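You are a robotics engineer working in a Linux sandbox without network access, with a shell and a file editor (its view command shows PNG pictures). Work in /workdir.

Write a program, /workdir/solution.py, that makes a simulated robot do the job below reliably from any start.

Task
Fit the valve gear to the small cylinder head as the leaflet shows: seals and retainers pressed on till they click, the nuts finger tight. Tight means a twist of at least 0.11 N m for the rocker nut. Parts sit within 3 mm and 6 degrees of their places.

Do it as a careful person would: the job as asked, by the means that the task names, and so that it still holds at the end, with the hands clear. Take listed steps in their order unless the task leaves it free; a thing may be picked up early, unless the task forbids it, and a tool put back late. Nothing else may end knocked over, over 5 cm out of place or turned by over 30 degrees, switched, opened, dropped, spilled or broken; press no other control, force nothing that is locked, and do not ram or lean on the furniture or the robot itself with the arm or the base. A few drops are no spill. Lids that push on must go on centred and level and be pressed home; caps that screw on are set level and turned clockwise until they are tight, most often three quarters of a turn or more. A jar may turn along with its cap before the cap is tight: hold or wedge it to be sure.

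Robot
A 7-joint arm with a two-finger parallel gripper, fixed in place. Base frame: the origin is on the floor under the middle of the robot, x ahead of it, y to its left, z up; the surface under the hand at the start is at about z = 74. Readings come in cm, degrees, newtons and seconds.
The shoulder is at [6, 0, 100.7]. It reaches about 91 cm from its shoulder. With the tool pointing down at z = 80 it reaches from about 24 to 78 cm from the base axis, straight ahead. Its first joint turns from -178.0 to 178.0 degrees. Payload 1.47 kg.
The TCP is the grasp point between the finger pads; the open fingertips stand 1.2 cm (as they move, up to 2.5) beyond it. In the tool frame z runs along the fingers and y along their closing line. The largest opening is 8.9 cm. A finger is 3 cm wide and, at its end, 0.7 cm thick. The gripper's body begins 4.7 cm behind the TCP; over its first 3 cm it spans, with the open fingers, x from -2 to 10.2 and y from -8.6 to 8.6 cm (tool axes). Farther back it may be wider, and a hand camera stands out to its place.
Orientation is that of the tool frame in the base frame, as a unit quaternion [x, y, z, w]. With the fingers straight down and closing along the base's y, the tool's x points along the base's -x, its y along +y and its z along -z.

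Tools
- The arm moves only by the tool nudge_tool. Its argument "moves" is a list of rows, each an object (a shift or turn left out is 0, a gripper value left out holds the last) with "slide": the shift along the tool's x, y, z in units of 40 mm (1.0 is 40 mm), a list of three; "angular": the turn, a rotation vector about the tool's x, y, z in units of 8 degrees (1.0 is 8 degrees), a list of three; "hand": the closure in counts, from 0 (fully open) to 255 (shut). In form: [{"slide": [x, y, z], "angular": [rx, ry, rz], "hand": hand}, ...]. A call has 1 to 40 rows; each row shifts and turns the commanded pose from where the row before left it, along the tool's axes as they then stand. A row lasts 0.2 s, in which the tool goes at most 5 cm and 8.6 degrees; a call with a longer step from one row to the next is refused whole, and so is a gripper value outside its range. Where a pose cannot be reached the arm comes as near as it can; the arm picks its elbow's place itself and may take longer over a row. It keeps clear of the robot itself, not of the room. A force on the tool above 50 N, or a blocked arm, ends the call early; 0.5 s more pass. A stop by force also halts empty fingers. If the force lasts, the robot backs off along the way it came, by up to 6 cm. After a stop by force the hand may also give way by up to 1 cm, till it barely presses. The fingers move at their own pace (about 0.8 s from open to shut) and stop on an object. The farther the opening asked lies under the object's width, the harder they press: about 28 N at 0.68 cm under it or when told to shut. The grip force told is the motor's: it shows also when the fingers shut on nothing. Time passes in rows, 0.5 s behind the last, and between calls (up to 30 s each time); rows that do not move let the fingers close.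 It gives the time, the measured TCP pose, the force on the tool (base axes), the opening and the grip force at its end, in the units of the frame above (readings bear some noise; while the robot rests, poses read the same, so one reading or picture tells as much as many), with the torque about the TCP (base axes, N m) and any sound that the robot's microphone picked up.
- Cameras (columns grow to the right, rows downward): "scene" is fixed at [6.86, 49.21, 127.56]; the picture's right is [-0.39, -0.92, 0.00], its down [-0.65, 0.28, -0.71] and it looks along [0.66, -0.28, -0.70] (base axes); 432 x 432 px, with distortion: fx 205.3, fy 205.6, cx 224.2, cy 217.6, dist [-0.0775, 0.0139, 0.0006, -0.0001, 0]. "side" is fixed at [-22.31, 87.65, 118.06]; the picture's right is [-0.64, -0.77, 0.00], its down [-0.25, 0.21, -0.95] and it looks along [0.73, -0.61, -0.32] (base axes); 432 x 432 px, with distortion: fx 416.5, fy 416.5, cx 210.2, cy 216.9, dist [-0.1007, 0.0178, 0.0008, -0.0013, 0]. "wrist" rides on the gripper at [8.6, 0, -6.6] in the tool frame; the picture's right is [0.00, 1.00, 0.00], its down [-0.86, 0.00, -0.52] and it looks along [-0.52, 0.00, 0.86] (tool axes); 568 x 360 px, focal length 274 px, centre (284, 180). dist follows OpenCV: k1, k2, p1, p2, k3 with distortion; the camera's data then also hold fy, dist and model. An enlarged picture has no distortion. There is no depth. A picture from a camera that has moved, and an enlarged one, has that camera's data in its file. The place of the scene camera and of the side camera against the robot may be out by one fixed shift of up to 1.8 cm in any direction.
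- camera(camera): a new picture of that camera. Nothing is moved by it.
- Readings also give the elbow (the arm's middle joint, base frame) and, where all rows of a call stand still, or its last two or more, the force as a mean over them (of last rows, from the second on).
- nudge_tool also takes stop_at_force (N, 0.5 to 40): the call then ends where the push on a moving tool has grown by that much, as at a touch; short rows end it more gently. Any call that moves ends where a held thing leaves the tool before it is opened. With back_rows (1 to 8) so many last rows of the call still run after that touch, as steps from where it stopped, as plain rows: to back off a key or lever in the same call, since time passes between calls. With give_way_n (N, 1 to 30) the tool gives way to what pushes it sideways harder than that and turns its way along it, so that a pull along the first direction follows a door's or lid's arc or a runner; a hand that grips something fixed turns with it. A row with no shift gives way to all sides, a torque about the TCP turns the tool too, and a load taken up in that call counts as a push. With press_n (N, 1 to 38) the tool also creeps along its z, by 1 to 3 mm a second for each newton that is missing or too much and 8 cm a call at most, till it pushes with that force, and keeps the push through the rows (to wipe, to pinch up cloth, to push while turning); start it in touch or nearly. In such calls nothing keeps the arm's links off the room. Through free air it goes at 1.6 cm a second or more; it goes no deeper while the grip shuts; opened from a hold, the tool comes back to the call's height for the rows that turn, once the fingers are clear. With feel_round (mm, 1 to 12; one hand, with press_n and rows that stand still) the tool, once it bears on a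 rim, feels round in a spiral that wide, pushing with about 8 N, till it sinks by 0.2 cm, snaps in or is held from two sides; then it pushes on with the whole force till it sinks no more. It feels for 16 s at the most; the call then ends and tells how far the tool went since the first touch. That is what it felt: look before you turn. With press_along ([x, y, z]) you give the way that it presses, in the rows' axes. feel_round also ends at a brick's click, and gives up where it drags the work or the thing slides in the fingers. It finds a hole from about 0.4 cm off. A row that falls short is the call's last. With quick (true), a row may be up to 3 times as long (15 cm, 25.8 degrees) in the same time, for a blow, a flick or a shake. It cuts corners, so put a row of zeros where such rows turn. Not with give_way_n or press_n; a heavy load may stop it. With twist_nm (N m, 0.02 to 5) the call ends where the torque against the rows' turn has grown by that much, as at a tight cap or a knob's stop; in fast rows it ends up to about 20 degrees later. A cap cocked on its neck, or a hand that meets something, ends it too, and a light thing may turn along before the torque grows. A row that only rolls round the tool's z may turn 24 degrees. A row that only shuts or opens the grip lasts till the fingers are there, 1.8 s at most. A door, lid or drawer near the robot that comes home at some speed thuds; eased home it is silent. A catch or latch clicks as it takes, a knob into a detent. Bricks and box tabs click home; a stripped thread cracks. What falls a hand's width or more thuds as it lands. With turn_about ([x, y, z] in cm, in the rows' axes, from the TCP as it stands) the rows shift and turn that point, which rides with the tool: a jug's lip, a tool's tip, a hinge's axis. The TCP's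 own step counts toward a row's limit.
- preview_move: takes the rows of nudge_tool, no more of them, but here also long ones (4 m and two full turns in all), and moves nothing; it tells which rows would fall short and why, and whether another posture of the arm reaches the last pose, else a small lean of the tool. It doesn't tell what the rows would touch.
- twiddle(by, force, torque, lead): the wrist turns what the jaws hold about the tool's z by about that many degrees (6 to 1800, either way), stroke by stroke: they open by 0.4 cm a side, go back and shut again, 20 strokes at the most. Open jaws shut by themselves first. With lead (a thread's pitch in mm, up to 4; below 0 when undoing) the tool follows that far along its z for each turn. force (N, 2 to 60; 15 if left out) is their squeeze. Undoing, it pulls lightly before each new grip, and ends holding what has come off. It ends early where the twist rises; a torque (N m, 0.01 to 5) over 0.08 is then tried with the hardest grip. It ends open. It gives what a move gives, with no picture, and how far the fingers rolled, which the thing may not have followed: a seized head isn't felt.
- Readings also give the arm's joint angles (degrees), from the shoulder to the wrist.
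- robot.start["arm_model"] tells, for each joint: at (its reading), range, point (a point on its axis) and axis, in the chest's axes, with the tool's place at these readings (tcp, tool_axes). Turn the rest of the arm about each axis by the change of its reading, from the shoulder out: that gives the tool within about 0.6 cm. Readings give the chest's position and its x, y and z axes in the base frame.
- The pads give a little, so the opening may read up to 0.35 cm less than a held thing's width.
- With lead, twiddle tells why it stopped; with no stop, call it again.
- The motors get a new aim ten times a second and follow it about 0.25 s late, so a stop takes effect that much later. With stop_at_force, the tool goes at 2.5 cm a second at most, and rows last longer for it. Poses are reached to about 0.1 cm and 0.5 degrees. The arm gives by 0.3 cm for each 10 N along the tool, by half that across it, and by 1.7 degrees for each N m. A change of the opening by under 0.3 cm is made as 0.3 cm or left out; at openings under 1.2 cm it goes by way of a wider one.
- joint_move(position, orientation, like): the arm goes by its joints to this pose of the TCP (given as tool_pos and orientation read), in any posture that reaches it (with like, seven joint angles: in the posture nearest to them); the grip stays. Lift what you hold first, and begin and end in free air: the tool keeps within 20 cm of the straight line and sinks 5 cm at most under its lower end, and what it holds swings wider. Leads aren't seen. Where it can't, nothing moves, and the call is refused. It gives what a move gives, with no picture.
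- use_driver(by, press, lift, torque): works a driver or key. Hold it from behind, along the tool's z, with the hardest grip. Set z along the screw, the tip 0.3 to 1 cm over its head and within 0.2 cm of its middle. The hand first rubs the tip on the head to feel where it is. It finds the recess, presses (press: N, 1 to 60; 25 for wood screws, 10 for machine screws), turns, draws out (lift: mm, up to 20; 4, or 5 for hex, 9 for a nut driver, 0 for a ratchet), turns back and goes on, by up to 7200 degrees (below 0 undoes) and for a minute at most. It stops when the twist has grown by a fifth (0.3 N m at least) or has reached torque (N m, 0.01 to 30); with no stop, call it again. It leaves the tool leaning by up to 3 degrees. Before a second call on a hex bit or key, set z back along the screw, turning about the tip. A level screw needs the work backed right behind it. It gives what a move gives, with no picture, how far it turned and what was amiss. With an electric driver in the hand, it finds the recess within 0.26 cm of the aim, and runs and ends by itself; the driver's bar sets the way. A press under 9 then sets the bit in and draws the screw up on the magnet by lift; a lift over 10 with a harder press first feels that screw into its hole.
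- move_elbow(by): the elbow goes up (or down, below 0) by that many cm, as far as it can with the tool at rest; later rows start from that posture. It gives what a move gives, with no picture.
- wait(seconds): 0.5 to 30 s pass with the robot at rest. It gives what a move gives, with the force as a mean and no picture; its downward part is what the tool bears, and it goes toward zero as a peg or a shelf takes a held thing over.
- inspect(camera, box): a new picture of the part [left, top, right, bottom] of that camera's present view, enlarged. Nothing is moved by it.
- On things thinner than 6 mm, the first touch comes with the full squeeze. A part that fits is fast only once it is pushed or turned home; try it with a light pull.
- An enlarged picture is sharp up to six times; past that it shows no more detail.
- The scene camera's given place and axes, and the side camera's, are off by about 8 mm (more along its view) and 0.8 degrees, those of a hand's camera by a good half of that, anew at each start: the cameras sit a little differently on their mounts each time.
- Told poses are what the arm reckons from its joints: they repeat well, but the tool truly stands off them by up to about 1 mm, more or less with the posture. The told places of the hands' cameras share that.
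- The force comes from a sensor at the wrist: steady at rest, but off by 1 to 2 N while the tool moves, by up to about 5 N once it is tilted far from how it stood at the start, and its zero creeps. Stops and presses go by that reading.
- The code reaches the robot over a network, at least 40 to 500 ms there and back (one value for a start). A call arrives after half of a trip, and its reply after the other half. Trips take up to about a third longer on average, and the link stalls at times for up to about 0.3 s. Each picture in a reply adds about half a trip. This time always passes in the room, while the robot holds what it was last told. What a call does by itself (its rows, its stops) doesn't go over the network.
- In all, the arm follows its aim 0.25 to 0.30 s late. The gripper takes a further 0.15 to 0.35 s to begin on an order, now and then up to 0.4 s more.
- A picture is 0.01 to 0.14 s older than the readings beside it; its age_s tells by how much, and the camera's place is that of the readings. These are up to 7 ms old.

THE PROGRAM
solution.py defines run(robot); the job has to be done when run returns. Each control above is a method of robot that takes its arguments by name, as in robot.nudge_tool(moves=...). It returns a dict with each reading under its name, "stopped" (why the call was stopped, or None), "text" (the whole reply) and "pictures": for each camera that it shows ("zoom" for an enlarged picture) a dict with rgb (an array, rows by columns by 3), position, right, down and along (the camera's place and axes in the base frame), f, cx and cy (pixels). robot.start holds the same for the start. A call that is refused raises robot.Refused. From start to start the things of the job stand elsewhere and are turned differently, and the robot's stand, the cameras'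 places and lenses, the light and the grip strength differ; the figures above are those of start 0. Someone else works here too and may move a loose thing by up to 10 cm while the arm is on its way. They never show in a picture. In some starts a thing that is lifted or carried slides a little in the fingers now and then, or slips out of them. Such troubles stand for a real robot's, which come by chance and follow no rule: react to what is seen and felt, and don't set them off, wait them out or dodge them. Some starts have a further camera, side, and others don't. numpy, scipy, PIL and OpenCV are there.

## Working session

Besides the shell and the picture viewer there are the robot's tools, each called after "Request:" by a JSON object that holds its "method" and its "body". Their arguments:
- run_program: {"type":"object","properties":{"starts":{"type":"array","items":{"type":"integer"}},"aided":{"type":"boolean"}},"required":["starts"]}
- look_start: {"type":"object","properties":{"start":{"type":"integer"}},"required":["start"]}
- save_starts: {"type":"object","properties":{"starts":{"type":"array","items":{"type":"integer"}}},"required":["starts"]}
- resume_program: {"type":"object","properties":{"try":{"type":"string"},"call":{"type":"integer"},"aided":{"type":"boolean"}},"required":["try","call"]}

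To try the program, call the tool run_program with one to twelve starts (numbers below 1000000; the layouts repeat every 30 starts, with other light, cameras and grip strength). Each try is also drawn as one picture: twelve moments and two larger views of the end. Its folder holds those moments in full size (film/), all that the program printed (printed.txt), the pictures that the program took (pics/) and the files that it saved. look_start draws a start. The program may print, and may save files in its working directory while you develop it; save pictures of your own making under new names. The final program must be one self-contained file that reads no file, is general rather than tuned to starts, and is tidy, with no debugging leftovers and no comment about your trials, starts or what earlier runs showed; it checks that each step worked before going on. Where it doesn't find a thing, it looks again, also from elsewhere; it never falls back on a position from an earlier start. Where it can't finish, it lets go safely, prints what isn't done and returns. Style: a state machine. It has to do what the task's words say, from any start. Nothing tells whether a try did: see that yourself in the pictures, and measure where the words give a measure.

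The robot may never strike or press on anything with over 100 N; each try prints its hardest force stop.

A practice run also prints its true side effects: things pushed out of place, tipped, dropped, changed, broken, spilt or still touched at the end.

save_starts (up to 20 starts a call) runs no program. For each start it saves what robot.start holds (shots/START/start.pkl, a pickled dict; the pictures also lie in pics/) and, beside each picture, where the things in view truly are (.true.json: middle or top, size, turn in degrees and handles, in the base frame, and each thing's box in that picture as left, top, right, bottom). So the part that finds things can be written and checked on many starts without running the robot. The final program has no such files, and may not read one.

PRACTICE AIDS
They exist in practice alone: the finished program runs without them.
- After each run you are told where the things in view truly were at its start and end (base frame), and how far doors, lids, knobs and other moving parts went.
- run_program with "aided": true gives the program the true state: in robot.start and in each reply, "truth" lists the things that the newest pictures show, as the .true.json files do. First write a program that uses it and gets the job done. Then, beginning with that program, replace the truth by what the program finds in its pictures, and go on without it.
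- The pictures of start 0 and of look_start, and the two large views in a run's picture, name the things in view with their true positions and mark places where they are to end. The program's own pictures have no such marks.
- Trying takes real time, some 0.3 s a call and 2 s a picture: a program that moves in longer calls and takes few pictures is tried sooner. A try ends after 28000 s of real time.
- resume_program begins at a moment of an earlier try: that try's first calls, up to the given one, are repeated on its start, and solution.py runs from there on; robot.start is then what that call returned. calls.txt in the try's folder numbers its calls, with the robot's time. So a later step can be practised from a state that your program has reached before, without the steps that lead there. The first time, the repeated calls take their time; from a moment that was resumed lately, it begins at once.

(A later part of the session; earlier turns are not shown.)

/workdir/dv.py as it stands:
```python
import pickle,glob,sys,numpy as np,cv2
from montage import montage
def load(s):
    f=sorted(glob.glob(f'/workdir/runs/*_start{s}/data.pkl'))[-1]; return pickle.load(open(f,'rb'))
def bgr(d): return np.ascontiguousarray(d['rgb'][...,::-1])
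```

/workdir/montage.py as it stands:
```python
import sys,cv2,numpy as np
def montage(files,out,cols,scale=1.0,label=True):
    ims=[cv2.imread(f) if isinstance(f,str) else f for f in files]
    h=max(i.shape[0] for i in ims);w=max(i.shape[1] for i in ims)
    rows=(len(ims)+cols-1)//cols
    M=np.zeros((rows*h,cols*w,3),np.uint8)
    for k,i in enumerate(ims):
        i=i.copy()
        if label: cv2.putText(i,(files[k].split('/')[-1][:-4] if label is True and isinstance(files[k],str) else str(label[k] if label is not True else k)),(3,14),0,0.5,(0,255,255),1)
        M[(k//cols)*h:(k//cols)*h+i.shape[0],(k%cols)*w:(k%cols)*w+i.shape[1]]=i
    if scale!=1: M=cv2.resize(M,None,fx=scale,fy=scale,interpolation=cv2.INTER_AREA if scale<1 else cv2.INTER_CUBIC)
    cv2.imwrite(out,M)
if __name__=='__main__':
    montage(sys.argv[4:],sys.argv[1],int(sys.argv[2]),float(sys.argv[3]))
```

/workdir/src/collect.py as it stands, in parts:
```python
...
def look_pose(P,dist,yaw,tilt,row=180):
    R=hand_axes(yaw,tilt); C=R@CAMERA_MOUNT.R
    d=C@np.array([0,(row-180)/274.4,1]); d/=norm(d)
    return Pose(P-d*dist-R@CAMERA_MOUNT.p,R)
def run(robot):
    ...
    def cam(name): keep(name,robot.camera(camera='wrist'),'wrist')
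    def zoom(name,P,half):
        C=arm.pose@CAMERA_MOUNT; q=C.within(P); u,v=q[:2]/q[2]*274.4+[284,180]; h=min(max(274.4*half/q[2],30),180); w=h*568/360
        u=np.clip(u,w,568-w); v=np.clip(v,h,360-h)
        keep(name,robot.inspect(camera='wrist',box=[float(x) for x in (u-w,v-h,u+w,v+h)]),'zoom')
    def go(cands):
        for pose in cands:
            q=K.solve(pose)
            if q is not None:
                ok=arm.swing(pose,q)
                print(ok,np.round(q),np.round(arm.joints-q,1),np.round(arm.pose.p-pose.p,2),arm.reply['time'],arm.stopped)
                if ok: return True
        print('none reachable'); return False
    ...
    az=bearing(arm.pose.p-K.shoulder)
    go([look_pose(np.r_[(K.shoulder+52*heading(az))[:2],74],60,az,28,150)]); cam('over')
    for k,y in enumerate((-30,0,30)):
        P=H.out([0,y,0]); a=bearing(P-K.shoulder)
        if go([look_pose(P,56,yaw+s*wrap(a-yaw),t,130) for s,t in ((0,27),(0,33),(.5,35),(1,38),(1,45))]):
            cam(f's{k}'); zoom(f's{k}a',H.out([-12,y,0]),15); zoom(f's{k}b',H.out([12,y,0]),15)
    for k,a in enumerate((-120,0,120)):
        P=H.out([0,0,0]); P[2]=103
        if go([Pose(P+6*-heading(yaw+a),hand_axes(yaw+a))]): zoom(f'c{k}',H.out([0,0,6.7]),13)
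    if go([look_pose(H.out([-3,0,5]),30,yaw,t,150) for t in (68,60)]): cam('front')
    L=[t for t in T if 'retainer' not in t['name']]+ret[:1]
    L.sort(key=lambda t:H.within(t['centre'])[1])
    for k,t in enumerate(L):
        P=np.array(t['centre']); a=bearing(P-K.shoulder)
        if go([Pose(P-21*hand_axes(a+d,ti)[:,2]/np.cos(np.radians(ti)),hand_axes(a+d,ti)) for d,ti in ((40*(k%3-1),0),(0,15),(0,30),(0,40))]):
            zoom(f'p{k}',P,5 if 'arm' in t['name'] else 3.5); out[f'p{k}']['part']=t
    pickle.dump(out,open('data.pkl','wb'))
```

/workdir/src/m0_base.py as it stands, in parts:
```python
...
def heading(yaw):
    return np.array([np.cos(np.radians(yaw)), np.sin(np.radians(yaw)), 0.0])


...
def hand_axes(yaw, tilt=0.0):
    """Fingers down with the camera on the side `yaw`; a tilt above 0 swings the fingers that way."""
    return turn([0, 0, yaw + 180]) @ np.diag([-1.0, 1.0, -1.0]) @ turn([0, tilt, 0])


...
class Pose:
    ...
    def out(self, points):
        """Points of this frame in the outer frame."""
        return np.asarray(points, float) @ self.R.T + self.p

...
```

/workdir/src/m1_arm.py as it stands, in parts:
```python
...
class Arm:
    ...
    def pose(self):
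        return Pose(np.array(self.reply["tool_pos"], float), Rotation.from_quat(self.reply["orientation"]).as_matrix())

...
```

View /workdir/v/a.png

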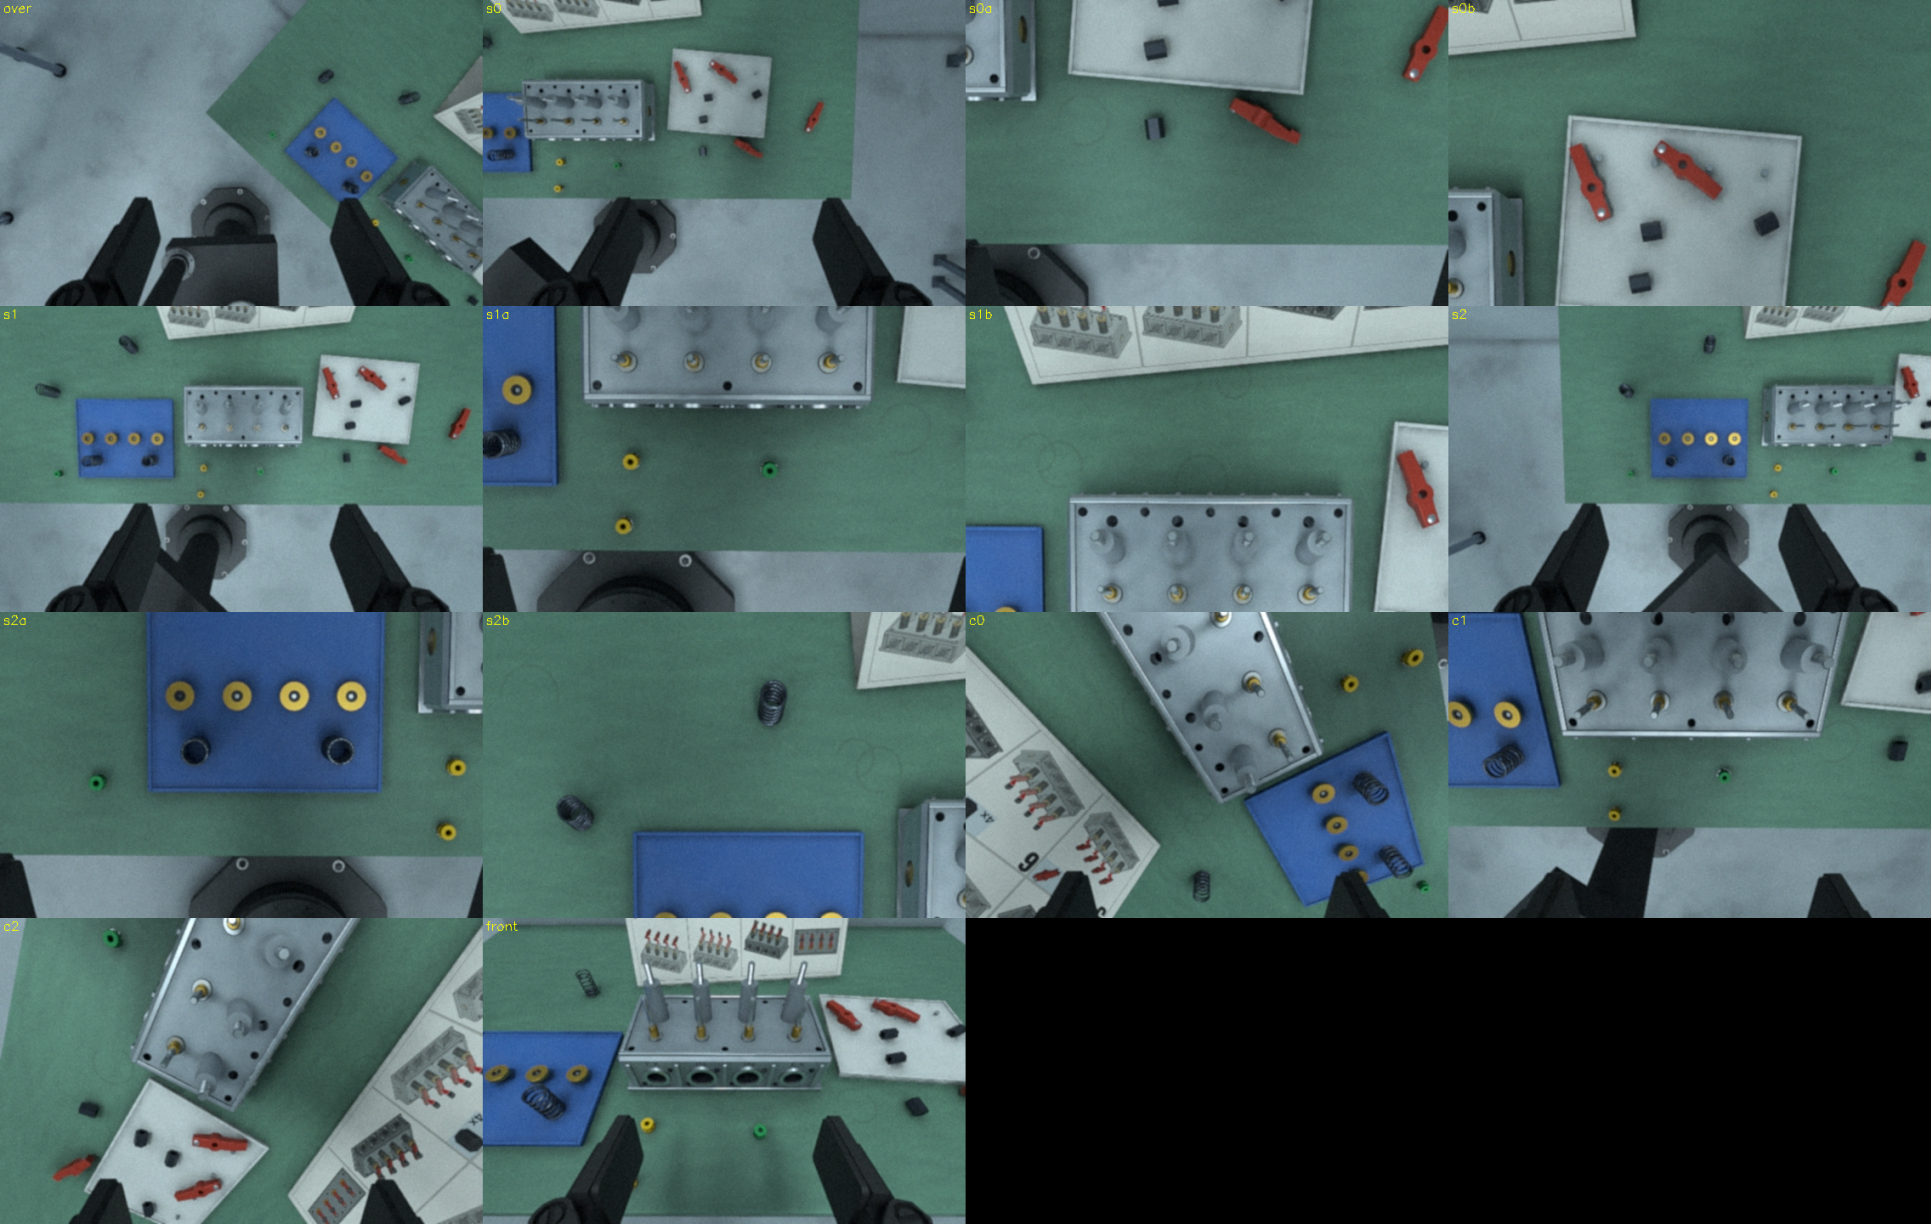

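View /workdir/v/b.png

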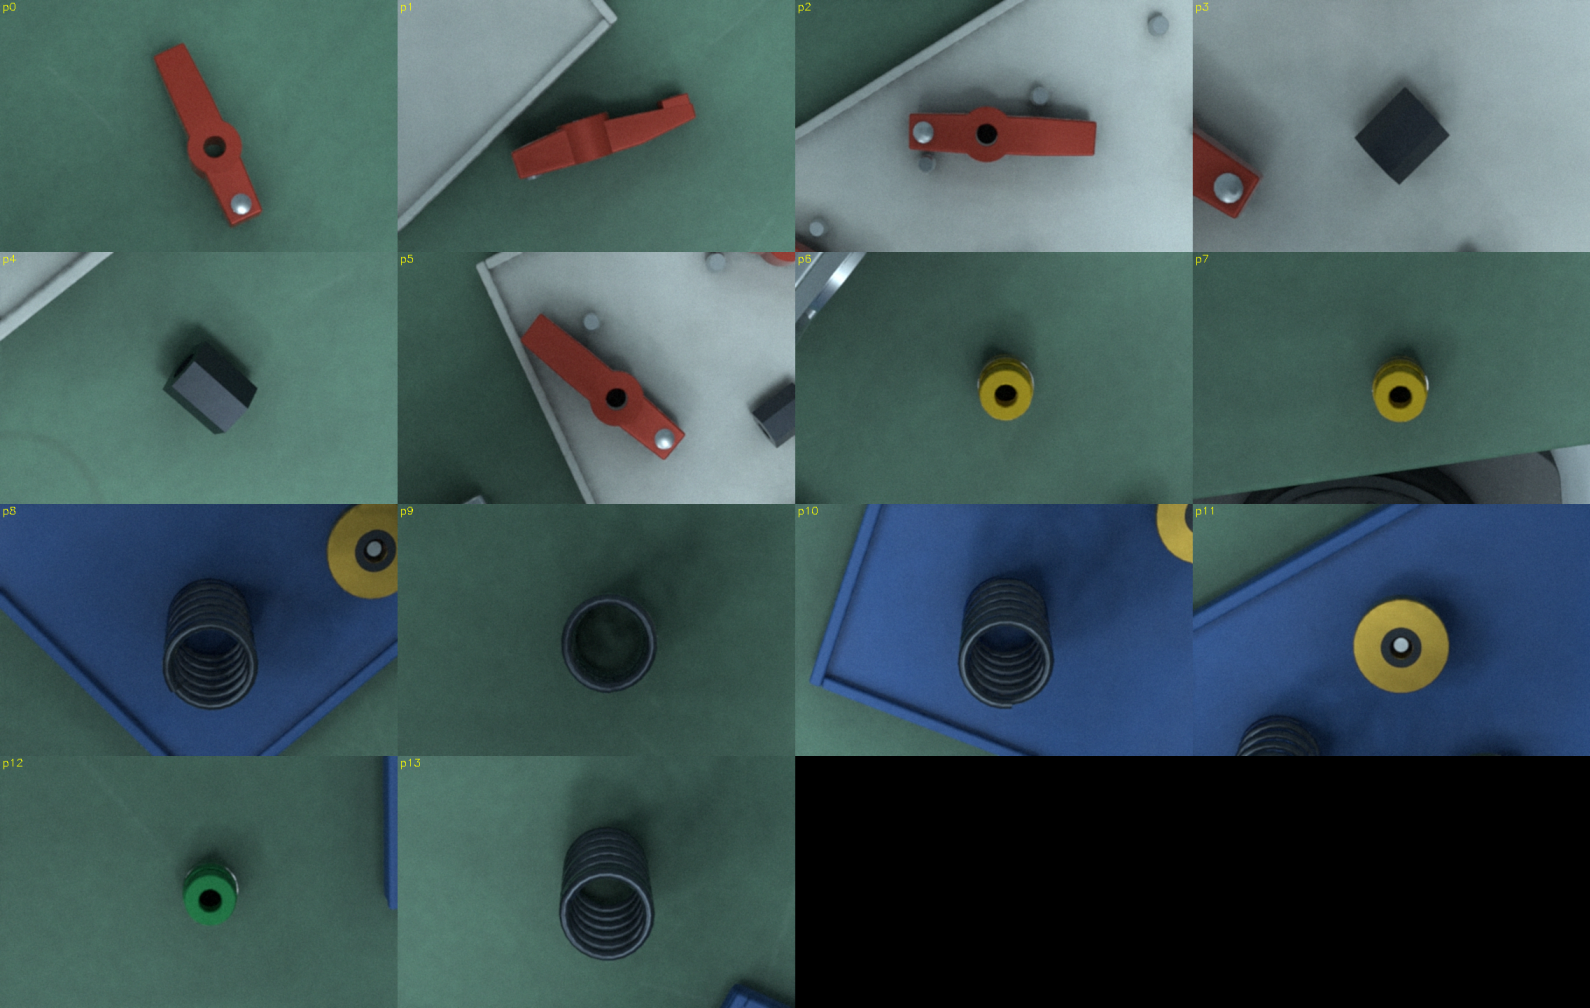

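```bash
cd /workdir && python3 - <<'EOF'
s=open('src/collect.py').read()
s=s.replace("print(ok,np.round(q),np.round(arm.joints-q,1),np.round(arm.pose.p-pose.p,2),arm.reply['time'],arm.stopped)","pass")
s=s.replace("Pose(P+6*-heading(yaw+a),hand_axes(yaw+a))]): zoom(f'c{k}',H.out([0,0,6.7]),13)","Pose(P+d*heading(yaw+a),hand_axes(yaw+a,t)) for d,t in ((3,0),(0,10),(-3,20))]): cam(f'c{k}')")
s=s.replace("if go([look_pose(H.out([-3,0,5]),30,yaw,t,150) for t in (68,60)]): cam('front')","if go([look_pose(H.out([-5,0,4]),36,yaw,t,80) for t in (48,42,36)]): cam('front'); zoom('ports',H.out([-5.5,0,4]),9)")
open('src/collect.py','w').write(s)
EOF
cat src/m0_base.py src/m1_arm.py src/collect.py > solution.py
```

```text
(no output)
```

Request:
{"method": "run_program", "body": {"starts": [3,4,7,14,15,16,19,21,23,25,27,29], "aided": true}}

```text
start 3: the program ran to its end; ended at 49 s after 51 calls; force stops 0; side effects: none; picture: runs/019_start3/film.png
truly, at the start (base frame, cm): checking spring middle [57.8, 6.0, 77.0], turned 40.0 degrees; rocker arm middle [70.6, -45.0, 75.3], turned -113.0 degrees; checking spring middle [46.3, 14.3, 77.0], turned 78.0 degrees; rocker arm middle [43.0, -45.8, 74.8], turned -129.0 degrees; checking spring middle [48.3, -13.7, 76.2], turned -99.0 degrees; rocker arm middle [41.8, -29.2, 74.8], turned 174.0 degrees; checking spring middle [48.6, 25.4, 76.2], turned -73.0 degrees; rocker arm middle [55.9, -57.1, 75.6], turned 167.0 degrees; stem seal middle [45.7, -6.4, 74.7], turned -111.0 degrees; spring retainer middle [52.7, 17.5, 75.8], turned -88.0 degrees; rocker nut middle [65.6, -50.9, 75.6], turned 129.0 degrees; stem seal middle [73.1, 1.6, 74.7], turned -135.0 degrees; spring retainer middle [52.9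, 12.1, 75.8], turned -88.0 degrees; rocker nut middle [64.0, -54.3, 75.6], turned -90.0 degrees; stem seal middle [66.9, 11.3, 74.7], turned 164.0 degrees; spring retainer middle [53.2, 6.7, 75.8], turned -88.0 degrees
truly, at the end (base frame, cm): checking spring middle [57.8, 6.0, 77.0], turned 40.0 degrees; checking spring middle [46.3, 14.3, 77.0], turned 78.0 degrees; rocker arm middle [43.0, -45.8, 74.8], turned -129.0 degrees; checking spring middle [48.3, -13.7, 76.2], turned -99.0 degrees; rocker arm middle [41.8, -29.2, 74.8], turned 174.0 degrees; checking spring middle [48.6, 25.4, 76.2], turned -73.0 degrees; rocker arm middle [55.9, -57.1, 75.6], turned 167.0 degrees; stem seal middle [45.7, -6.4, 74.7], turned -111.0 degrees; spring retainer middle [52.7, 17.5, 75.8], turned -88.0 degrees; rocker nut middle [65.6, -50.9, 75.6], turned 129.0 degrees; stem seal middle [73.1, 1.6, 74.7], turned -135.0 degrees; spring retainer middle [52.9, 12.1, 75.8], turned -88.0 degrees; rocker nut middle [64.0, -54.3, 75.6], turned -90.0 degrees; stem seal middle [66.9, 11.3, 74.7], turned 164.0 degrees; spring retainer middle [53.2, 6.7, 75.8], turned -88.0 degrees; rocker nut middle [43.9, -56.7, 74.8], turned 176.0 degrees
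none reachable

start 4: the program ran to its end; ended at 51 s after 51 calls; force stops 0; side effects: none; picture: runs/019_start4/film.png
truly, at the start (base frame, cm): checking spring middle [53.6, 17.1, 76.2], turned -12.0 degrees; rocker arm middle [48.5, -15.1, 75.3], turned -94.0 degrees; checking spring middle [78.6, 26.8, 76.2], turned -65.0 degrees; rocker arm middle [63.3, -43.8, 74.8], turned -61.0 degrees; checking spring middle [56.6, 27.5, 77.0], turned 46.0 degrees; rocker arm middle [71.6, -24.0, 75.3], turned 101.0 degrees; checking spring middle [52.3, 0.0, 76.2], turned 147.0 degrees; rocker arm middle [56.2, -45.3, 74.8], turned 169.0 degrees; stem seal middle [49.4, 22.5, 74.7], turned -1.0 degrees; spring retainer middle [61.1, 45.0, 75.8], turned -89.0 degrees; rocker nut middle [48.8, 4.4, 74.8], turned 69.0 degrees; stem seal middle [48.0, 34.3, 74.7], turned 29.0 degrees; spring retainer middle [61.2, 39.6, 75.8], turned -89.0 degrees; rocker nut middle [80.9, -32.9, 74.8], turned -42.0 degrees; stem seal middle [48.2, 44.7, 74.7], turned 162.0 degrees; spring retainer middle [61.3, 34.2, 75.8], turned -89.0 degrees
truly, at the end (base frame, cm): checking spring middle [53.6, 17.1, 76.2], turned -12.0 degrees; rocker arm middle [48.5, -15.1, 75.3], turned -94.0 degrees; checking spring middle [78.6, 26.8, 76.2], turned -65.0 degrees; rocker arm middle [63.3, -43.8, 74.8], turned -61.0 degrees; checking spring middle [56.6, 27.5, 77.0], turned 46.0 degrees; rocker arm middle [71.6, -24.0, 75.3], turned 101.0 degrees; checking spring middle [52.3, 0.0, 76.2], turned 147.0 degrees; rocker arm middle [56.2, -45.3, 74.8], turned 169.0 degrees; stem seal middle [49.4, 22.5, 74.7], turned -1.0 degrees; spring retainer middle [61.1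, 45.0, 75.8], turned -89.0 degrees; rocker nut middle [48.8, 4.4, 74.8], turned 69.0 degrees; stem seal middle [48.0, 34.3, 74.7], turned 29.0 degrees; spring retainer middle [61.2, 39.6, 75.8], turned -89.0 degrees; rocker nut middle [80.9, -32.9, 74.8], turned -42.0 degrees; stem seal middle [48.2, 44.7, 74.7], turned 162.0 degrees; spring retainer middle [61.3, 34.2, 75.8], turned -89.0 degrees

start 7: the program ran to its end; ended at 57 s after 51 calls; force stops 0; side effects: none; picture: runs/019_start7/film.png
truly, at the start (base frame, cm): checking spring middle [38.2, 57.5, 76.2], turned -166.0 degrees; rocker arm middle [32.5, -4.7, 74.8], turned 135.0 degrees; checking spring middle [35.4, 19.3, 76.2], turned 118.0 degrees; rocker arm middle [61.1, -14.2, 74.8], turned -88.0 degrees; checking spring middle [49.9, 48.5, 77.0], turned 72.0 degrees; rocker arm middle [32.3, -28.0, 74.8], turned 151.0 degrees; checking spring middle [38.3, 3.4, 76.2], turned -148.0 degrees; rocker arm middle [51.5, -35.2, 74.8], turned 19.0 degrees; stem seal middle [51.5, 31.1, 75.5], turned -169.0 degrees; spring retainer middle [44.1, 46.9, 75.8], turned -86.0 degrees; rocker nut middle [47.8, -24.4, 75.6], turned -150.0 degrees; stem seal middle [64.7, 30.6, 74.7], turned -170.0 degrees; spring retainer middle [44.5, 41.6, 75.8], turned -86.0 degrees; rocker nut middle [36.9, 12.2, 74.8], turned -171.0 degrees; stem seal middle [31.4, 1.6, 74.7], turned -4.0 degrees; spring retainer middle [44.9, 36.2, 75.8], turned -86.0 degrees
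truly, at the end (base frame, cm): checking spring middle [38.2, 57.5, 76.2], turned -166.0 degrees; rocker arm middle [32.5, -4.7, 74.8], turned 135.0 degrees; checking spring middle [35.4, 19.3, 76.2], turned 118.0 degrees; rocker arm middle [61.1, -14.2, 74.8], turned -88.0 degrees; checking spring middle [49.9, 48.5, 77.0], turned 72.0 degrees; rocker arm middle [32.3, -28.0, 74.8], turned 151.0 degrees; checking spring middle [38.3, 3.4, 76.2], turned -148.0 degrees; rocker arm middle [51.5, -35.2, 74.8], turned 19.0 degrees; stem seal middle [51.5, 31.1, 75.5], turned -169.0 degrees; spring retainer middle [44.1, 46.9, 75.8], turned -86.0 degrees; rocker nut middle [47.8, -24.4, 75.6], turned -150.0 degrees; stem seal middle [64.7, 30.6, 74.7], turned -170.0 degrees; spring retainer middle [44.5, 41.6, 75.8], turned -86.0 degrees; rocker nut middle [36.9, 12.2, 74.8], turned -171.0 degrees; stem seal middle [31.4, 1.6, 74.7], turned -4.0 degrees; spring retainer middle [44.9, 36.2, 75.8], turned -86.0 degrees

start 14: the program ran to its end; ended at 62 s after 51 calls; force stops 0; side effects: none; picture: runs/019_start14/film.png
truly, at the start (base frame, cm): checking spring middle [3.0, 59.7, 76.2], turned -148.0 degrees; rocker arm middle [35.2, 24.2, 74.8], turned 123.0 degrees; checking spring middle [22.6, 54.6, 77.0], turned 57.0 degrees; rocker arm middle [57.1, 19.9, 75.6], turned 125.0 degrees; checking spring middle [23.9, 29.4, 76.2], turned 49.0 degrees; rocker arm middle [64.4, -6.6, 74.8], turned -113.0 degrees; checking spring middle [10.9, 40.6, 76.2], turned 15.0 degrees; rocker arm middle [70.8, 5.3, 75.2], turned -113.0 degrees; stem seal middle [33.2, 56.1, 74.7], turned -22.0 degrees; spring retainer middle [13.4, 57.3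, 75.8], turned -45.0 degrees; rocker nut middle [65.2, 25.7, 74.8], turned 9.0 degrees; stem seal middle [16.8, 48.4, 75.5], turned 160.0 degrees; spring retainer middle [17.2, 53.5, 75.8], turned -45.0 degrees; rocker nut middle [49.8, 41.0, 74.8], turned -136.0 degrees; stem seal middle [29.8, 58.3, 74.7], turned -121.0 degrees; spring retainer middle [21.0, 49.7, 75.8], turned -45.0 degrees
truly, at the end (base frame, cm): checking spring middle [3.0, 59.7, 76.2], turned -148.0 degrees; rocker arm middle [35.2, 24.2, 74.8], turned 123.0 degrees; checking spring middle [22.6, 54.6, 77.0], turned 57.0 degrees; rocker arm middle [57.1, 19.9, 75.6], turned 125.0 degrees; checking spring middle [23.9, 29.4, 76.2], turned 49.0 degrees; rocker arm middle [64.4, -6.6, 74.8], turned -113.0 degrees; checking spring middle [10.9, 40.6, 76.2], turned 15.0 degrees; rocker arm middle [70.8, 5.3, 75.2], turned -113.0 degrees; stem seal middle [33.2, 56.1, 74.7], turned -22.0 degrees; spring retainer middle [13.4, 57.3, 75.8], turned -45.0 degrees; rocker nut middle [65.2, 25.7, 74.8], turned 9.0 degrees; stem seal middle [16.8, 48.4, 75.5], turned 160.0 degrees; spring retainer middle [17.2, 53.5, 75.8], turned -45.0 degrees; rocker nut middle [49.8, 41.0, 74.8], turned -136.0 degrees; stem seal middle [29.8, 58.3, 74.7], turned -121.0 degrees; spring retainer middle [21.0, 49.7, 75.8], turned -45.0 degrees

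start 15: the program ran to its end; ended at 60 s after 52 calls; force stops 0; side effects: none; picture: runs/019_start15/film.png
truly, at the start (base frame, cm): checking spring middle [59.4, 32.4, 76.2], turned -173.0 degrees; rocker arm middle [51.8, 3.6, 75.2], turned 51.0 degrees; checking spring middle [54.7, 65.9, 76.2], turned -2.0 degrees; rocker arm middle [27.5, -8.8, 74.8], turned 171.0 degrees; checking spring middle [29.2, 19.2, 76.2], turned -109.0 degrees; rocker arm middle [54.4, -7.7, 74.8], turned -132.0 degrees; checking spring middle [50.0, 68.7, 76.2], turned -102.0 degrees; rocker arm middle [38.9, -9.5, 75.6], turned 12.0 degrees; spring retainer middle [37.8, 60.7, 75.8], turned -88.0 degrees; rocker nut middle [56.2, 21.8, 74.8], turned 140.0 degrees; stem seal middle [32.8, 37.5, 74.7], turned 120.0 degrees; spring retainer middle [38.0, 55.3, 75.8], turned -88.0 degrees; rocker nut middle [39.7, -20.6, 74.8], turned 96.0 degrees; stem seal middle [32.9, 67.1, 74.7], turned 130.0 degrees; spring retainer middle [38.2, 49.9, 75.8], turned -88.0 degrees; rocker nut middle [35.2, -21.3, 74.8], turned -15.0 degrees
truly, at the end (base frame, cm): checking spring middle [59.4, 32.4, 76.2], turned -173.0 degrees; rocker arm middle [51.8, 3.6, 75.2], turned 51.0 degrees; checking spring middle [54.7, 65.9, 76.2], turned -2.0 degrees; rocker arm middle [27.5, -8.8, 74.8], turned 171.0 degrees; checking spring middle [29.2, 19.2, 76.2], turned -109.0 degrees; rocker arm middle [54.4, -7.7, 74.8], turned -132.0 degrees; checking spring middle [50.0, 68.7, 76.2], turned -102.0 degrees; rocker arm middle [38.9, -9.5, 75.6], turned 12.0 degrees; stem seal middle [46.4, 46.0, 75.5], turned -42.0 degrees; spring retainer middle [37.8, 60.7, 75.8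], turned -88.0 degrees; rocker nut middle [56.2, 21.8, 74.8], turned 140.0 degrees; stem seal middle [32.8, 37.5, 74.7], turned 120.0 degrees; spring retainer middle [38.0, 55.3, 75.8], turned -88.0 degrees; rocker nut middle [39.7, -20.6, 74.8], turned 96.0 degrees; stem seal middle [32.9, 67.1, 74.7], turned 130.0 degrees; spring retainer middle [38.2, 49.9, 75.8], turned -88.0 degrees

start 16: the program ran to its end; ended at 80 s after 51 calls; force stops 0; side effects: none; picture: runs/019_start16/film.png
truly, at the start (base frame, cm): checking spring middle [64.8, 48.5, 76.2], turned 28.0 degrees; rocker arm middle [55.0, -22.8, 75.6], turned -165.0 degrees; checking spring middle [44.7, 11.3, 76.2], turned -106.0 degrees; rocker arm middle [68.9, -42.7, 74.8], turned 78.0 degrees; checking spring middle [46.4, -12.8, 76.2], turned 164.0 degrees; rocker arm middle [51.1, -33.1, 75.6], turned 159.0 degrees; checking spring middle [62.4, 30.1, 77.0], turned -18.0 degrees; rocker arm middle [54.1, -45.3, 74.8], turned -154.0 degrees; stem seal middle [42.7, 29.2, 74.7], turned 5.0 degrees; spring retainer middle [55.0, 36.1, 75.8], turned -90.0 degrees; rocker nut middle [47.8, -2.9, 74.8], turned -73.0 degrees; stem seal middle [41.6, 24.7, 74.7], turned -17.0 degrees; spring retainer middle [55.0, 30.7, 75.8], turned -90.0 degrees; rocker nut middle [42.6, -1.5, 74.8], turned 31.0 degrees; stem seal middle [53.7, 47.9, 74.7], turned -175.0 degrees; spring retainer middle [55.0, 25.3, 75.8], turned -90.0 degrees
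truly, at the end (base frame, cm): checking spring middle [64.8, 48.5, 76.2], turned 28.0 degrees; rocker arm middle [55.0, -22.8, 75.6], turned -165.0 degrees; checking spring middle [44.7, 11.3, 76.2], turned -106.0 degrees; rocker arm middle [68.9, -42.7, 74.8], turned 78.0 degrees; checking spring middle [46.4, -12.8, 76.2], turned 164.0 degrees; rocker arm middle [51.1, -33.1, 75.6], turned 159.0 degrees; checking spring middle [62.4, 30.1, 77.0], turned -18.0 degrees; rocker arm middle [54.1, -45.3, 74.8], turned -154.0 degrees; stem seal middle [42.7, 29.2, 74.7], turned 5.0 degrees; spring retainer middle [55.0, 36.1, 75.8], turned -90.0 degrees; rocker nut middle [47.8, -2.9, 74.8], turned -73.0 degrees; stem seal middle [41.6, 24.7, 74.7], turned -17.0 degrees; spring retainer middle [55.0, 30.7, 75.8], turned -90.0 degrees; rocker nut middle [42.6, -1.5, 74.8], turned 31.0 degrees; stem seal middle [53.7, 47.9, 74.7], turned -175.0 degrees; spring retainer middle [55.0, 25.3, 75.8], turned -90.0 degrees

start 19: the program ran to its end; ended at 57 s after 51 calls; force stops 0; side effects: none; picture: runs/019_start19/film.png
truly, at the start (base frame, cm): checking spring middle [17.0, 43.9, 76.2], turned -107.0 degrees; rocker arm middle [65.3, 37.8, 74.8], turned 106.0 degrees; checking spring middle [15.5, 79.4, 76.2], turned 35.0 degrees; rocker arm middle [62.0, 9.6, 75.6], turned 85.0 degrees; checking spring middle [14.3, 55.2, 77.0], turned -81.0 degrees; rocker arm middle [64.7, 27.4, 75.3], turned -42.0 degrees; checking spring middle [21.4, 40.0, 76.2], turned 122.0 degrees; rocker arm middle [77.6, 28.4, 74.8], turned -119.0 degrees; stem seal middle [19.9, 66.1, 75.5], turned -47.0 degrees; spring retainer middle [13.4, 64.4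, 75.8], turned -45.0 degrees; rocker nut middle [47.1, 12.8, 74.8], turned -79.0 degrees; stem seal middle [33.1, 61.7, 74.7], turned -156.0 degrees; spring retainer middle [17.2, 60.6, 75.8], turned -45.0 degrees; rocker nut middle [28.3, 32.8, 74.8], turned -159.0 degrees; stem seal middle [39.3, 20.5, 74.7], turned -147.0 degrees; spring retainer middle [21.0, 56.8, 75.8], turned -45.0 degrees
truly, at the end (base frame, cm): checking spring middle [17.0, 43.9, 76.2], turned -107.0 degrees; rocker arm middle [65.3, 37.8, 74.8], turned 106.0 degrees; checking spring middle [15.5, 79.4, 76.2], turned 35.0 degrees; rocker arm middle [62.0, 9.6, 75.6], turned 85.0 degrees; checking spring middle [14.3, 55.2, 77.0], turned -81.0 degrees; rocker arm middle [64.7, 27.4, 75.3], turned -42.0 degrees; checking spring middle [21.4, 40.0, 76.2], turned 122.0 degrees; rocker arm middle [77.6, 28.4, 74.8], turned -119.0 degrees; stem seal middle [19.9, 66.1, 75.5], turned -47.0 degrees; spring retainer middle [13.4, 64.4, 75.8], turned -45.0 degrees; rocker nut middle [47.1, 12.8, 74.8], turned -79.0 degrees; stem seal middle [33.1, 61.7, 74.7], turned -156.0 degrees; spring retainer middle [17.2, 60.6, 75.8], turned -45.0 degrees; rocker nut middle [28.3, 32.8, 74.8], turned -159.0 degrees; stem seal middle [39.3, 20.5, 74.7], turned -147.0 degrees; spring retainer middle [21.0, 56.8, 75.8], turned -45.0 degrees

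start 21: the program ran to its end; ended at 60 s after 50 calls; force stops 0; side effects: none; picture: runs/019_start21/film.png
truly, at the start (base frame, cm): checking spring middle [60.2, 32.5, 76.2], turned 124.0 degrees; rocker arm middle [69.4, -57.7, 74.8], turned 110.0 degrees; checking spring middle [44.1, 18.2, 76.2], turned 90.0 degrees; rocker arm middle [45.9, -24.1, 74.8], turned -44.0 degrees; checking spring middle [56.0, 27.8, 76.2], turned -91.0 degrees; rocker arm middle [54.2, -51.7, 75.6], turned -177.0 degrees; checking spring middle [75.9, 1.3, 76.2], turned -116.0 degrees; rocker arm middle [66.1, -35.5, 75.2], turned -27.0 degrees; stem seal middle [43.2, -6.1, 74.7], turned -146.0 degrees; spring retainer middle [55.0, 21.1, 75.8], turned -90.0 degrees; rocker nut middle [43.1, -33.0, 74.8], turned -80.0 degrees; stem seal middle [47.3, -14.4, 74.7], turned -35.0 degrees; spring retainer middle [55.0, 15.7, 75.8], turned -90.0 degrees; rocker nut middle [49.6, -33.6, 75.6], turned -62.0 degrees; stem seal middle [73.9, 19.2, 74.7], turned -48.0 degrees; spring retainer middle [55.0, 10.3, 75.8], turned -90.0 degrees
truly, at the end (base frame, cm): checking spring middle [60.2, 32.5, 76.2], turned 124.0 degrees; rocker arm middle [69.4, -57.7, 74.8], turned 110.0 degrees; checking spring middle [44.1, 18.2, 76.2], turned 90.0 degrees; rocker arm middle [45.9, -24.1, 74.8], turned -44.0 degrees; checking spring middle [56.0, 27.8, 76.2], turned -91.0 degrees; rocker arm middle [54.2, -51.7, 75.6], turned -177.0 degrees; checking spring middle [75.9, 1.3, 76.2], turned -116.0 degrees; rocker arm middle [66.1, -35.5, 75.2], turned -27.0 degrees; stem seal middle [43.2, -6.1, 74.7], turned -146.0 degrees; spring retainer middle [55.0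, 21.1, 75.8], turned -90.0 degrees; rocker nut middle [43.1, -33.0, 74.8], turned -80.0 degrees; stem seal middle [47.3, -14.4, 74.7], turned -35.0 degrees; spring retainer middle [55.0, 15.7, 75.8], turned -90.0 degrees; rocker nut middle [49.6, -33.6, 75.6], turned -62.0 degrees; stem seal middle [73.9, 19.2, 74.7], turned -48.0 degrees; spring retainer middle [55.0, 10.3, 75.8], turned -90.0 degrees
none reachable

start 23: the program ran to its end; ended at 74 s after 51 calls; force stops 0; side effects: none; picture: runs/019_start23/film.png
truly, at the start (base frame, cm): checking spring middle [42.0, 50.4, 76.2], turned -137.0 degrees; rocker arm middle [40.0, -6.8, 74.8], turned 151.0 degrees; checking spring middle [36.4, 41.8, 75.3], turned -105.0 degrees; rocker arm middle [41.7, 9.0, 74.8], turned 49.0 degrees; checking spring middle [40.0, 16.2, 76.2], turned 94.0 degrees; rocker arm middle [63.4, -36.5, 74.8], turned 91.0 degrees; checking spring middle [35.6, 20.0, 76.2], turned -81.0 degrees; rocker arm middle [47.1, -40.2, 74.8], turned 102.0 degrees; stem seal middle [64.5, 36.3, 74.7], turned 98.0 degrees; spring retainer middle [50.0, 41.1, 75.8], turned -90.0 degrees; rocker nut middle [62.1, -13.3, 74.8], turned -130.0 degrees; stem seal middle [36.3, 28.2, 74.7], turned 148.0 degrees; spring retainer middle [50.0, 35.7, 75.8], turned -90.0 degrees; rocker nut middle [45.4, -6.8, 74.8], turned -110.0 degrees; stem seal middle [68.7, 42.9, 74.7], turned -62.0 degrees; spring retainer middle [50.0, 30.3, 75.8], turned -90.0 degrees
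truly, at the end (base frame, cm): checking spring middle [42.0, 50.4, 76.2], turned -137.0 degrees; rocker arm middle [40.0, -6.8, 74.8], turned 151.0 degrees; checking spring middle [36.4, 41.8, 75.3], turned -105.0 degrees; rocker arm middle [41.7, 9.0, 74.8], turned 49.0 degrees; checking spring middle [40.0, 16.2, 76.2], turned 94.0 degrees; rocker arm middle [63.4, -36.5, 74.8], turned 91.0 degrees; checking spring middle [35.6, 20.0, 76.2], turned -81.0 degrees; rocker arm middle [47.1, -40.2, 74.8], turned 102.0 degrees; stem seal middle [64.5, 36.3, 74.7], turned 98.0 degrees; spring retainer middle [50.0, 41.1, 75.8], turned -90.0 degrees; rocker nut middle [62.1, -13.3, 74.8], turned -130.0 degrees; stem seal middle [36.3, 28.2, 74.7], turned 148.0 degrees; spring retainer middle [50.0, 35.7, 75.8], turned -90.0 degrees; rocker nut middle [45.4, -6.8, 74.8], turned -110.0 degrees; stem seal middle [68.7, 42.9, 74.7], turned -62.0 degrees; spring retainer middle [50.0, 30.3, 75.8], turned -90.0 degrees

start 25: the program ran to its end; ended at 73 s after 51 calls; force stops 0; side effects: none; picture: runs/019_start25/film.png
truly, at the start (base frame, cm): checking spring middle [19.1, 79.5, 76.2], turned -162.0 degrees; rocker arm middle [68.6, 24.3, 75.2], turned -39.0 degrees; checking spring middle [29.6, 30.6, 76.2], turned 30.0 degrees; rocker arm middle [63.2, 13.3, 75.6], turned -147.0 degrees; checking spring middle [24.3, 41.2, 76.2], turned 123.0 degrees; rocker arm middle [78.4, 11.6, 74.8], turned -93.0 degrees; checking spring middle [3.3, 64.1, 76.2], turned 150.0 degrees; rocker arm middle [42.0, 18.2, 74.8], turned -134.0 degrees; stem seal middle [7.8, 51.6, 74.7], turned -141.0 degrees; spring retainer middle [13.4, 64.4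, 75.8], turned -45.0 degrees; rocker nut middle [46.8, 13.2, 74.8], turned 88.0 degrees; stem seal middle [32.4, 34.8, 74.7], turned -82.0 degrees; spring retainer middle [17.2, 60.6, 75.8], turned -45.0 degrees; rocker nut middle [68.5, 15.3, 75.6], turned 8.0 degrees; spring retainer middle [21.0, 56.8, 75.8], turned -45.0 degrees; rocker nut middle [75.4, 33.3, 74.8], turned 94.0 degrees
truly, at the end (base frame, cm): checking spring middle [19.1, 79.5, 76.2], turned -162.0 degrees; rocker arm middle [68.6, 24.3, 75.2], turned -39.0 degrees; checking spring middle [29.6, 30.6, 76.2], turned 30.0 degrees; rocker arm middle [63.2, 13.3, 75.6], turned -147.0 degrees; checking spring middle [24.3, 41.2, 76.2], turned 123.0 degrees; rocker arm middle [78.4, 11.6, 74.8], turned -93.0 degrees; checking spring middle [3.3, 64.1, 76.2], turned 150.0 degrees; rocker arm middle [42.0, 18.2, 74.8], turned -134.0 degrees; stem seal middle [7.8, 51.6, 74.7], turned -141.0 degrees; spring retainer middle [13.4, 64.4, 75.8], turned -45.0 degrees; rocker nut middle [46.8, 13.2, 74.8], turned 88.0 degrees; stem seal middle [32.4, 34.8, 74.7], turned -82.0 degrees; spring retainer middle [17.2, 60.6, 75.8], turned -45.0 degrees; rocker nut middle [68.5, 15.3, 75.6], turned 8.0 degrees; stem seal middle [29.8, 65.7, 74.7], turned 110.0 degrees; spring retainer middle [21.0, 56.8, 75.8], turned -45.0 degrees

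start 27: the program ran to its end; ended at 74 s after 52 calls; force stops 0; side effects: none; picture: runs/019_start27/film.png
truly, at the start (base frame, cm): checking spring middle [45.9, 47.2, 76.2], turned -25.0 degrees; rocker arm middle [58.7, 14.5, 74.8], turned 89.0 degrees; checking spring middle [42.6, 57.7, 77.0], turned -46.0 degrees; rocker arm middle [23.3, 10.1, 75.2], turned 74.0 degrees; checking spring middle [23.6, 47.5, 76.2], turned -123.0 degrees; rocker arm middle [42.7, 4.2, 75.6], turned -6.0 degrees; checking spring middle [28.9, 39.6, 76.2], turned 9.0 degrees; rocker arm middle [41.8, -18.3, 74.8], turned -141.0 degrees; stem seal middle [48.4, 61.2, 74.7], turned -176.0 degrees; spring retainer middle [35.0, 66.1, 75.8], turned -90.0 degrees; rocker nut middle [51.2, 1.0, 74.8], turned -41.0 degrees; stem seal middle [51.1, 73.4, 74.7], turned 143.0 degrees; spring retainer middle [35.0, 60.7, 75.8], turned -90.0 degrees; rocker nut middle [25.5, -14.9, 74.8], turned 1.0 degrees; stem seal middle [22.1, 55.2, 74.7], turned -136.0 degrees; spring retainer middle [35.0, 55.3, 75.8], turned -90.0 degrees
truly, at the end (base frame, cm): checking spring middle [45.9, 47.2, 76.2], turned -25.0 degrees; rocker arm middle [58.7, 14.5, 74.8], turned 89.0 degrees; checking spring middle [42.6, 57.7, 77.0], turned -46.0 degrees; rocker arm middle [23.3, 10.1, 75.2], turned 74.0 degrees; checking spring middle [23.6, 47.5, 76.2], turned -123.0 degrees; rocker arm middle [42.7, 4.2, 75.6], turned -6.0 degrees; checking spring middle [28.9, 39.6, 76.2], turned 9.0 degrees; rocker arm middle [41.8, -18.3, 74.8], turned -141.0 degrees; stem seal middle [48.4, 61.2, 74.7], turned -176.0 degrees; spring retainer middle [35.0, 66.1, 75.8], turned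 -90.0 degrees; rocker nut middle [51.2, 1.0, 74.8], turned -41.0 degrees; stem seal middle [51.1, 73.4, 74.7], turned 143.0 degrees; spring retainer middle [35.0, 60.7, 75.8], turned -90.0 degrees; rocker nut middle [25.5, -14.9, 74.8], turned 1.0 degrees; stem seal middle [22.1, 55.2, 74.7], turned -136.0 degrees; spring retainer middle [35.0, 55.3, 75.8], turned -90.0 degrees
none reachable

start 29: the program ran to its end; ended at 71 s after 51 calls; force stops 0; side effects: none; picture: runs/019_start29/film.png
truly, at the start (base frame, cm): checking spring middle [36.8, 44.3, 77.0], turned -116.0 degrees; rocker arm middle [80.1, -19.3, 74.8], turned -163.0 degrees; checking spring middle [19.0, 35.1, 76.2], turned -171.0 degrees; rocker arm middle [84.6, -7.6, 75.3], turned -133.0 degrees; checking spring middle [26.2, 57.4, 76.2], turned -159.0 degrees; rocker arm middle [59.3, -6.4, 74.8], turned -110.0 degrees; checking spring middle [55.6, 6.3, 76.2], turned -149.0 degrees; rocker arm middle [71.5, -9.1, 75.6], turned -172.0 degrees; stem seal middle [29.0, 61.5, 74.7], turned 132.0 degrees; spring retainer middle [27.5, 43.2, 75.8], turned -45.0 degrees; rocker nut middle [90.3, -0.6, 74.8], turned -5.0 degrees; stem seal middle [19.2, 47.1, 74.7], turned 179.0 degrees; spring retainer middle [31.3, 39.4, 75.8], turned -45.0 degrees; rocker nut middle [36.3, 18.9, 74.8], turned 10.0 degrees; stem seal middle [38.2, 38.9, 75.5], turned -58.0 degrees; spring retainer middle [35.2, 35.6, 75.8], turned -45.0 degrees
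truly, at the end (base frame, cm): checking spring middle [36.8, 44.3, 77.0], turned -116.0 degrees; rocker arm middle [80.1, -19.3, 74.8], turned -163.0 degrees; checking spring middle [19.0, 35.1, 76.2], turned -171.0 degrees; rocker arm middle [84.6, -7.6, 75.3], turned -133.0 degrees; checking spring middle [26.2, 57.4, 76.2], turned -159.0 degrees; rocker arm middle [59.3, -6.4, 74.8], turned -110.0 degrees; checking spring middle [55.6, 6.3, 76.2], turned -149.0 degrees; rocker arm middle [71.5, -9.1, 75.6], turned -172.0 degrees; stem seal middle [29.0, 61.5, 74.7], turned 132.0 degrees; spring retainer middle [27.5, 43.2, 75.8], turned -45.0 degrees; rocker nut middle [90.3, -0.6, 74.8], turned -5.0 degrees; stem seal middle [19.2, 47.1, 74.7], turned 179.0 degrees; spring retainer middle [31.3, 39.4, 75.8], turned -45.0 degrees; rocker nut middle [36.3, 18.9, 74.8], turned 10.0 degrees; spring retainer middle [35.2, 35.6, 75.8], turned -45.0 degrees; rocker nut middle [52.3, 1.5, 74.8], turned -160.0 degrees
```

```bash
cd /workdir; python3 -c "
from dv import *
S=[3,4,7,14,15,16,19,21,23,25,27,29]
Ds=[load(s) for s in S]
montage([bgr(D['ports']) if 'ports' in D else np.zeros((360,568,3),np.uint8) for D in Ds],'v/a.png',4,0.7,S)
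"
```

```text
(no output)
```

View /workdir/v/a.png

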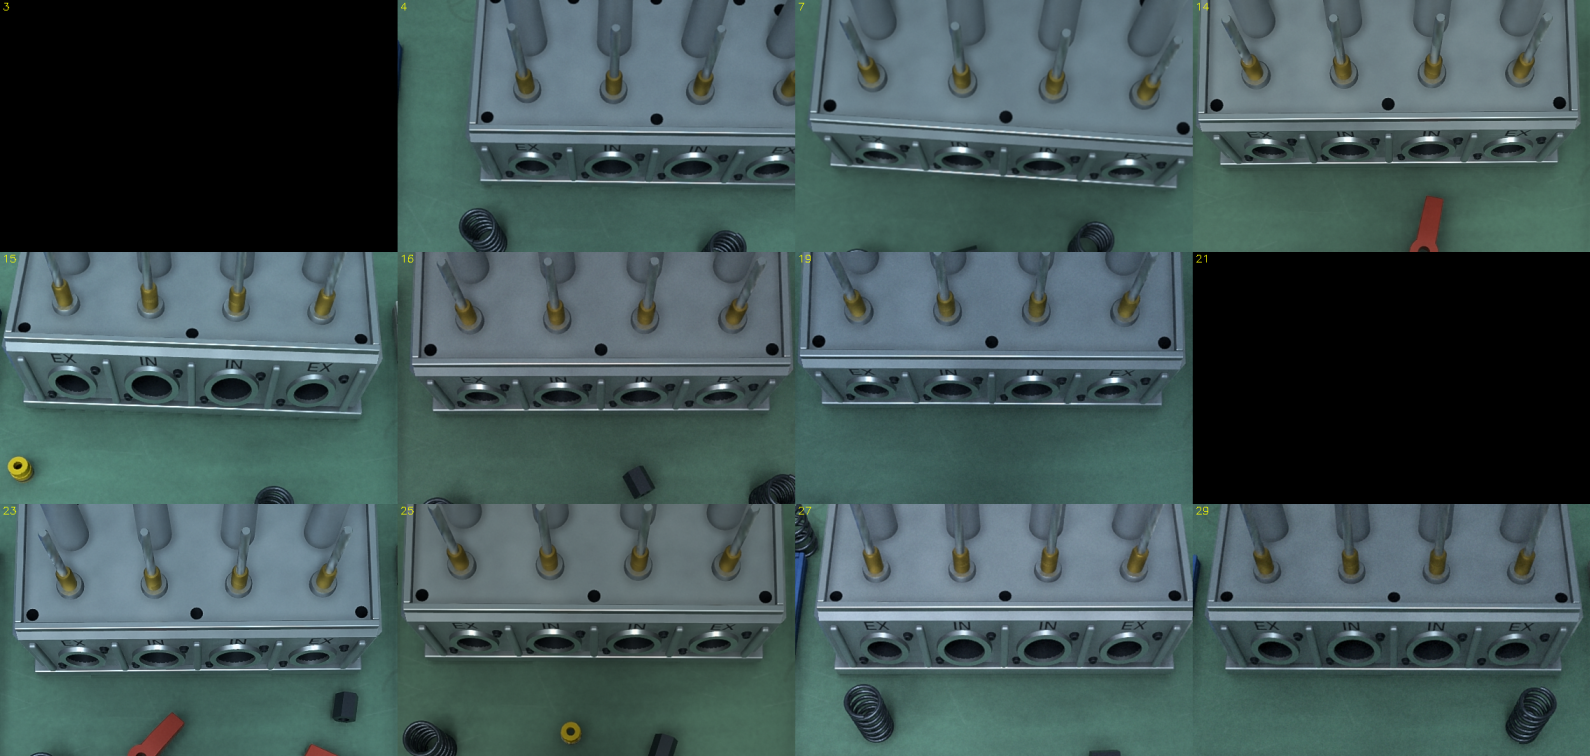

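```bash
cd /workdir && cat >> dv.py <<'EOF'
STARTS=[0,2,3,4,7,8,9,10,13,14,15,16,19,21,23,25,27,29]
EOF
python3 -c "
from dv import *
ims=[];lab=[]
for s in STARTS:
    D=load(s)
    for k,d in D.items():
        if k[0]=='p' and k!='ports':
            t=d['part']
            if t['tilt']>2 and 'nut' not in t['name']:
                ims.append(bgr(d)[:,84:484]); lab.append(f\"{s} {k} t{t['tilt']} z{t['centre'][2]}\")
montage(ims,'v/a.png',7,0.68,lab)
"
```

```text
(no output)
```

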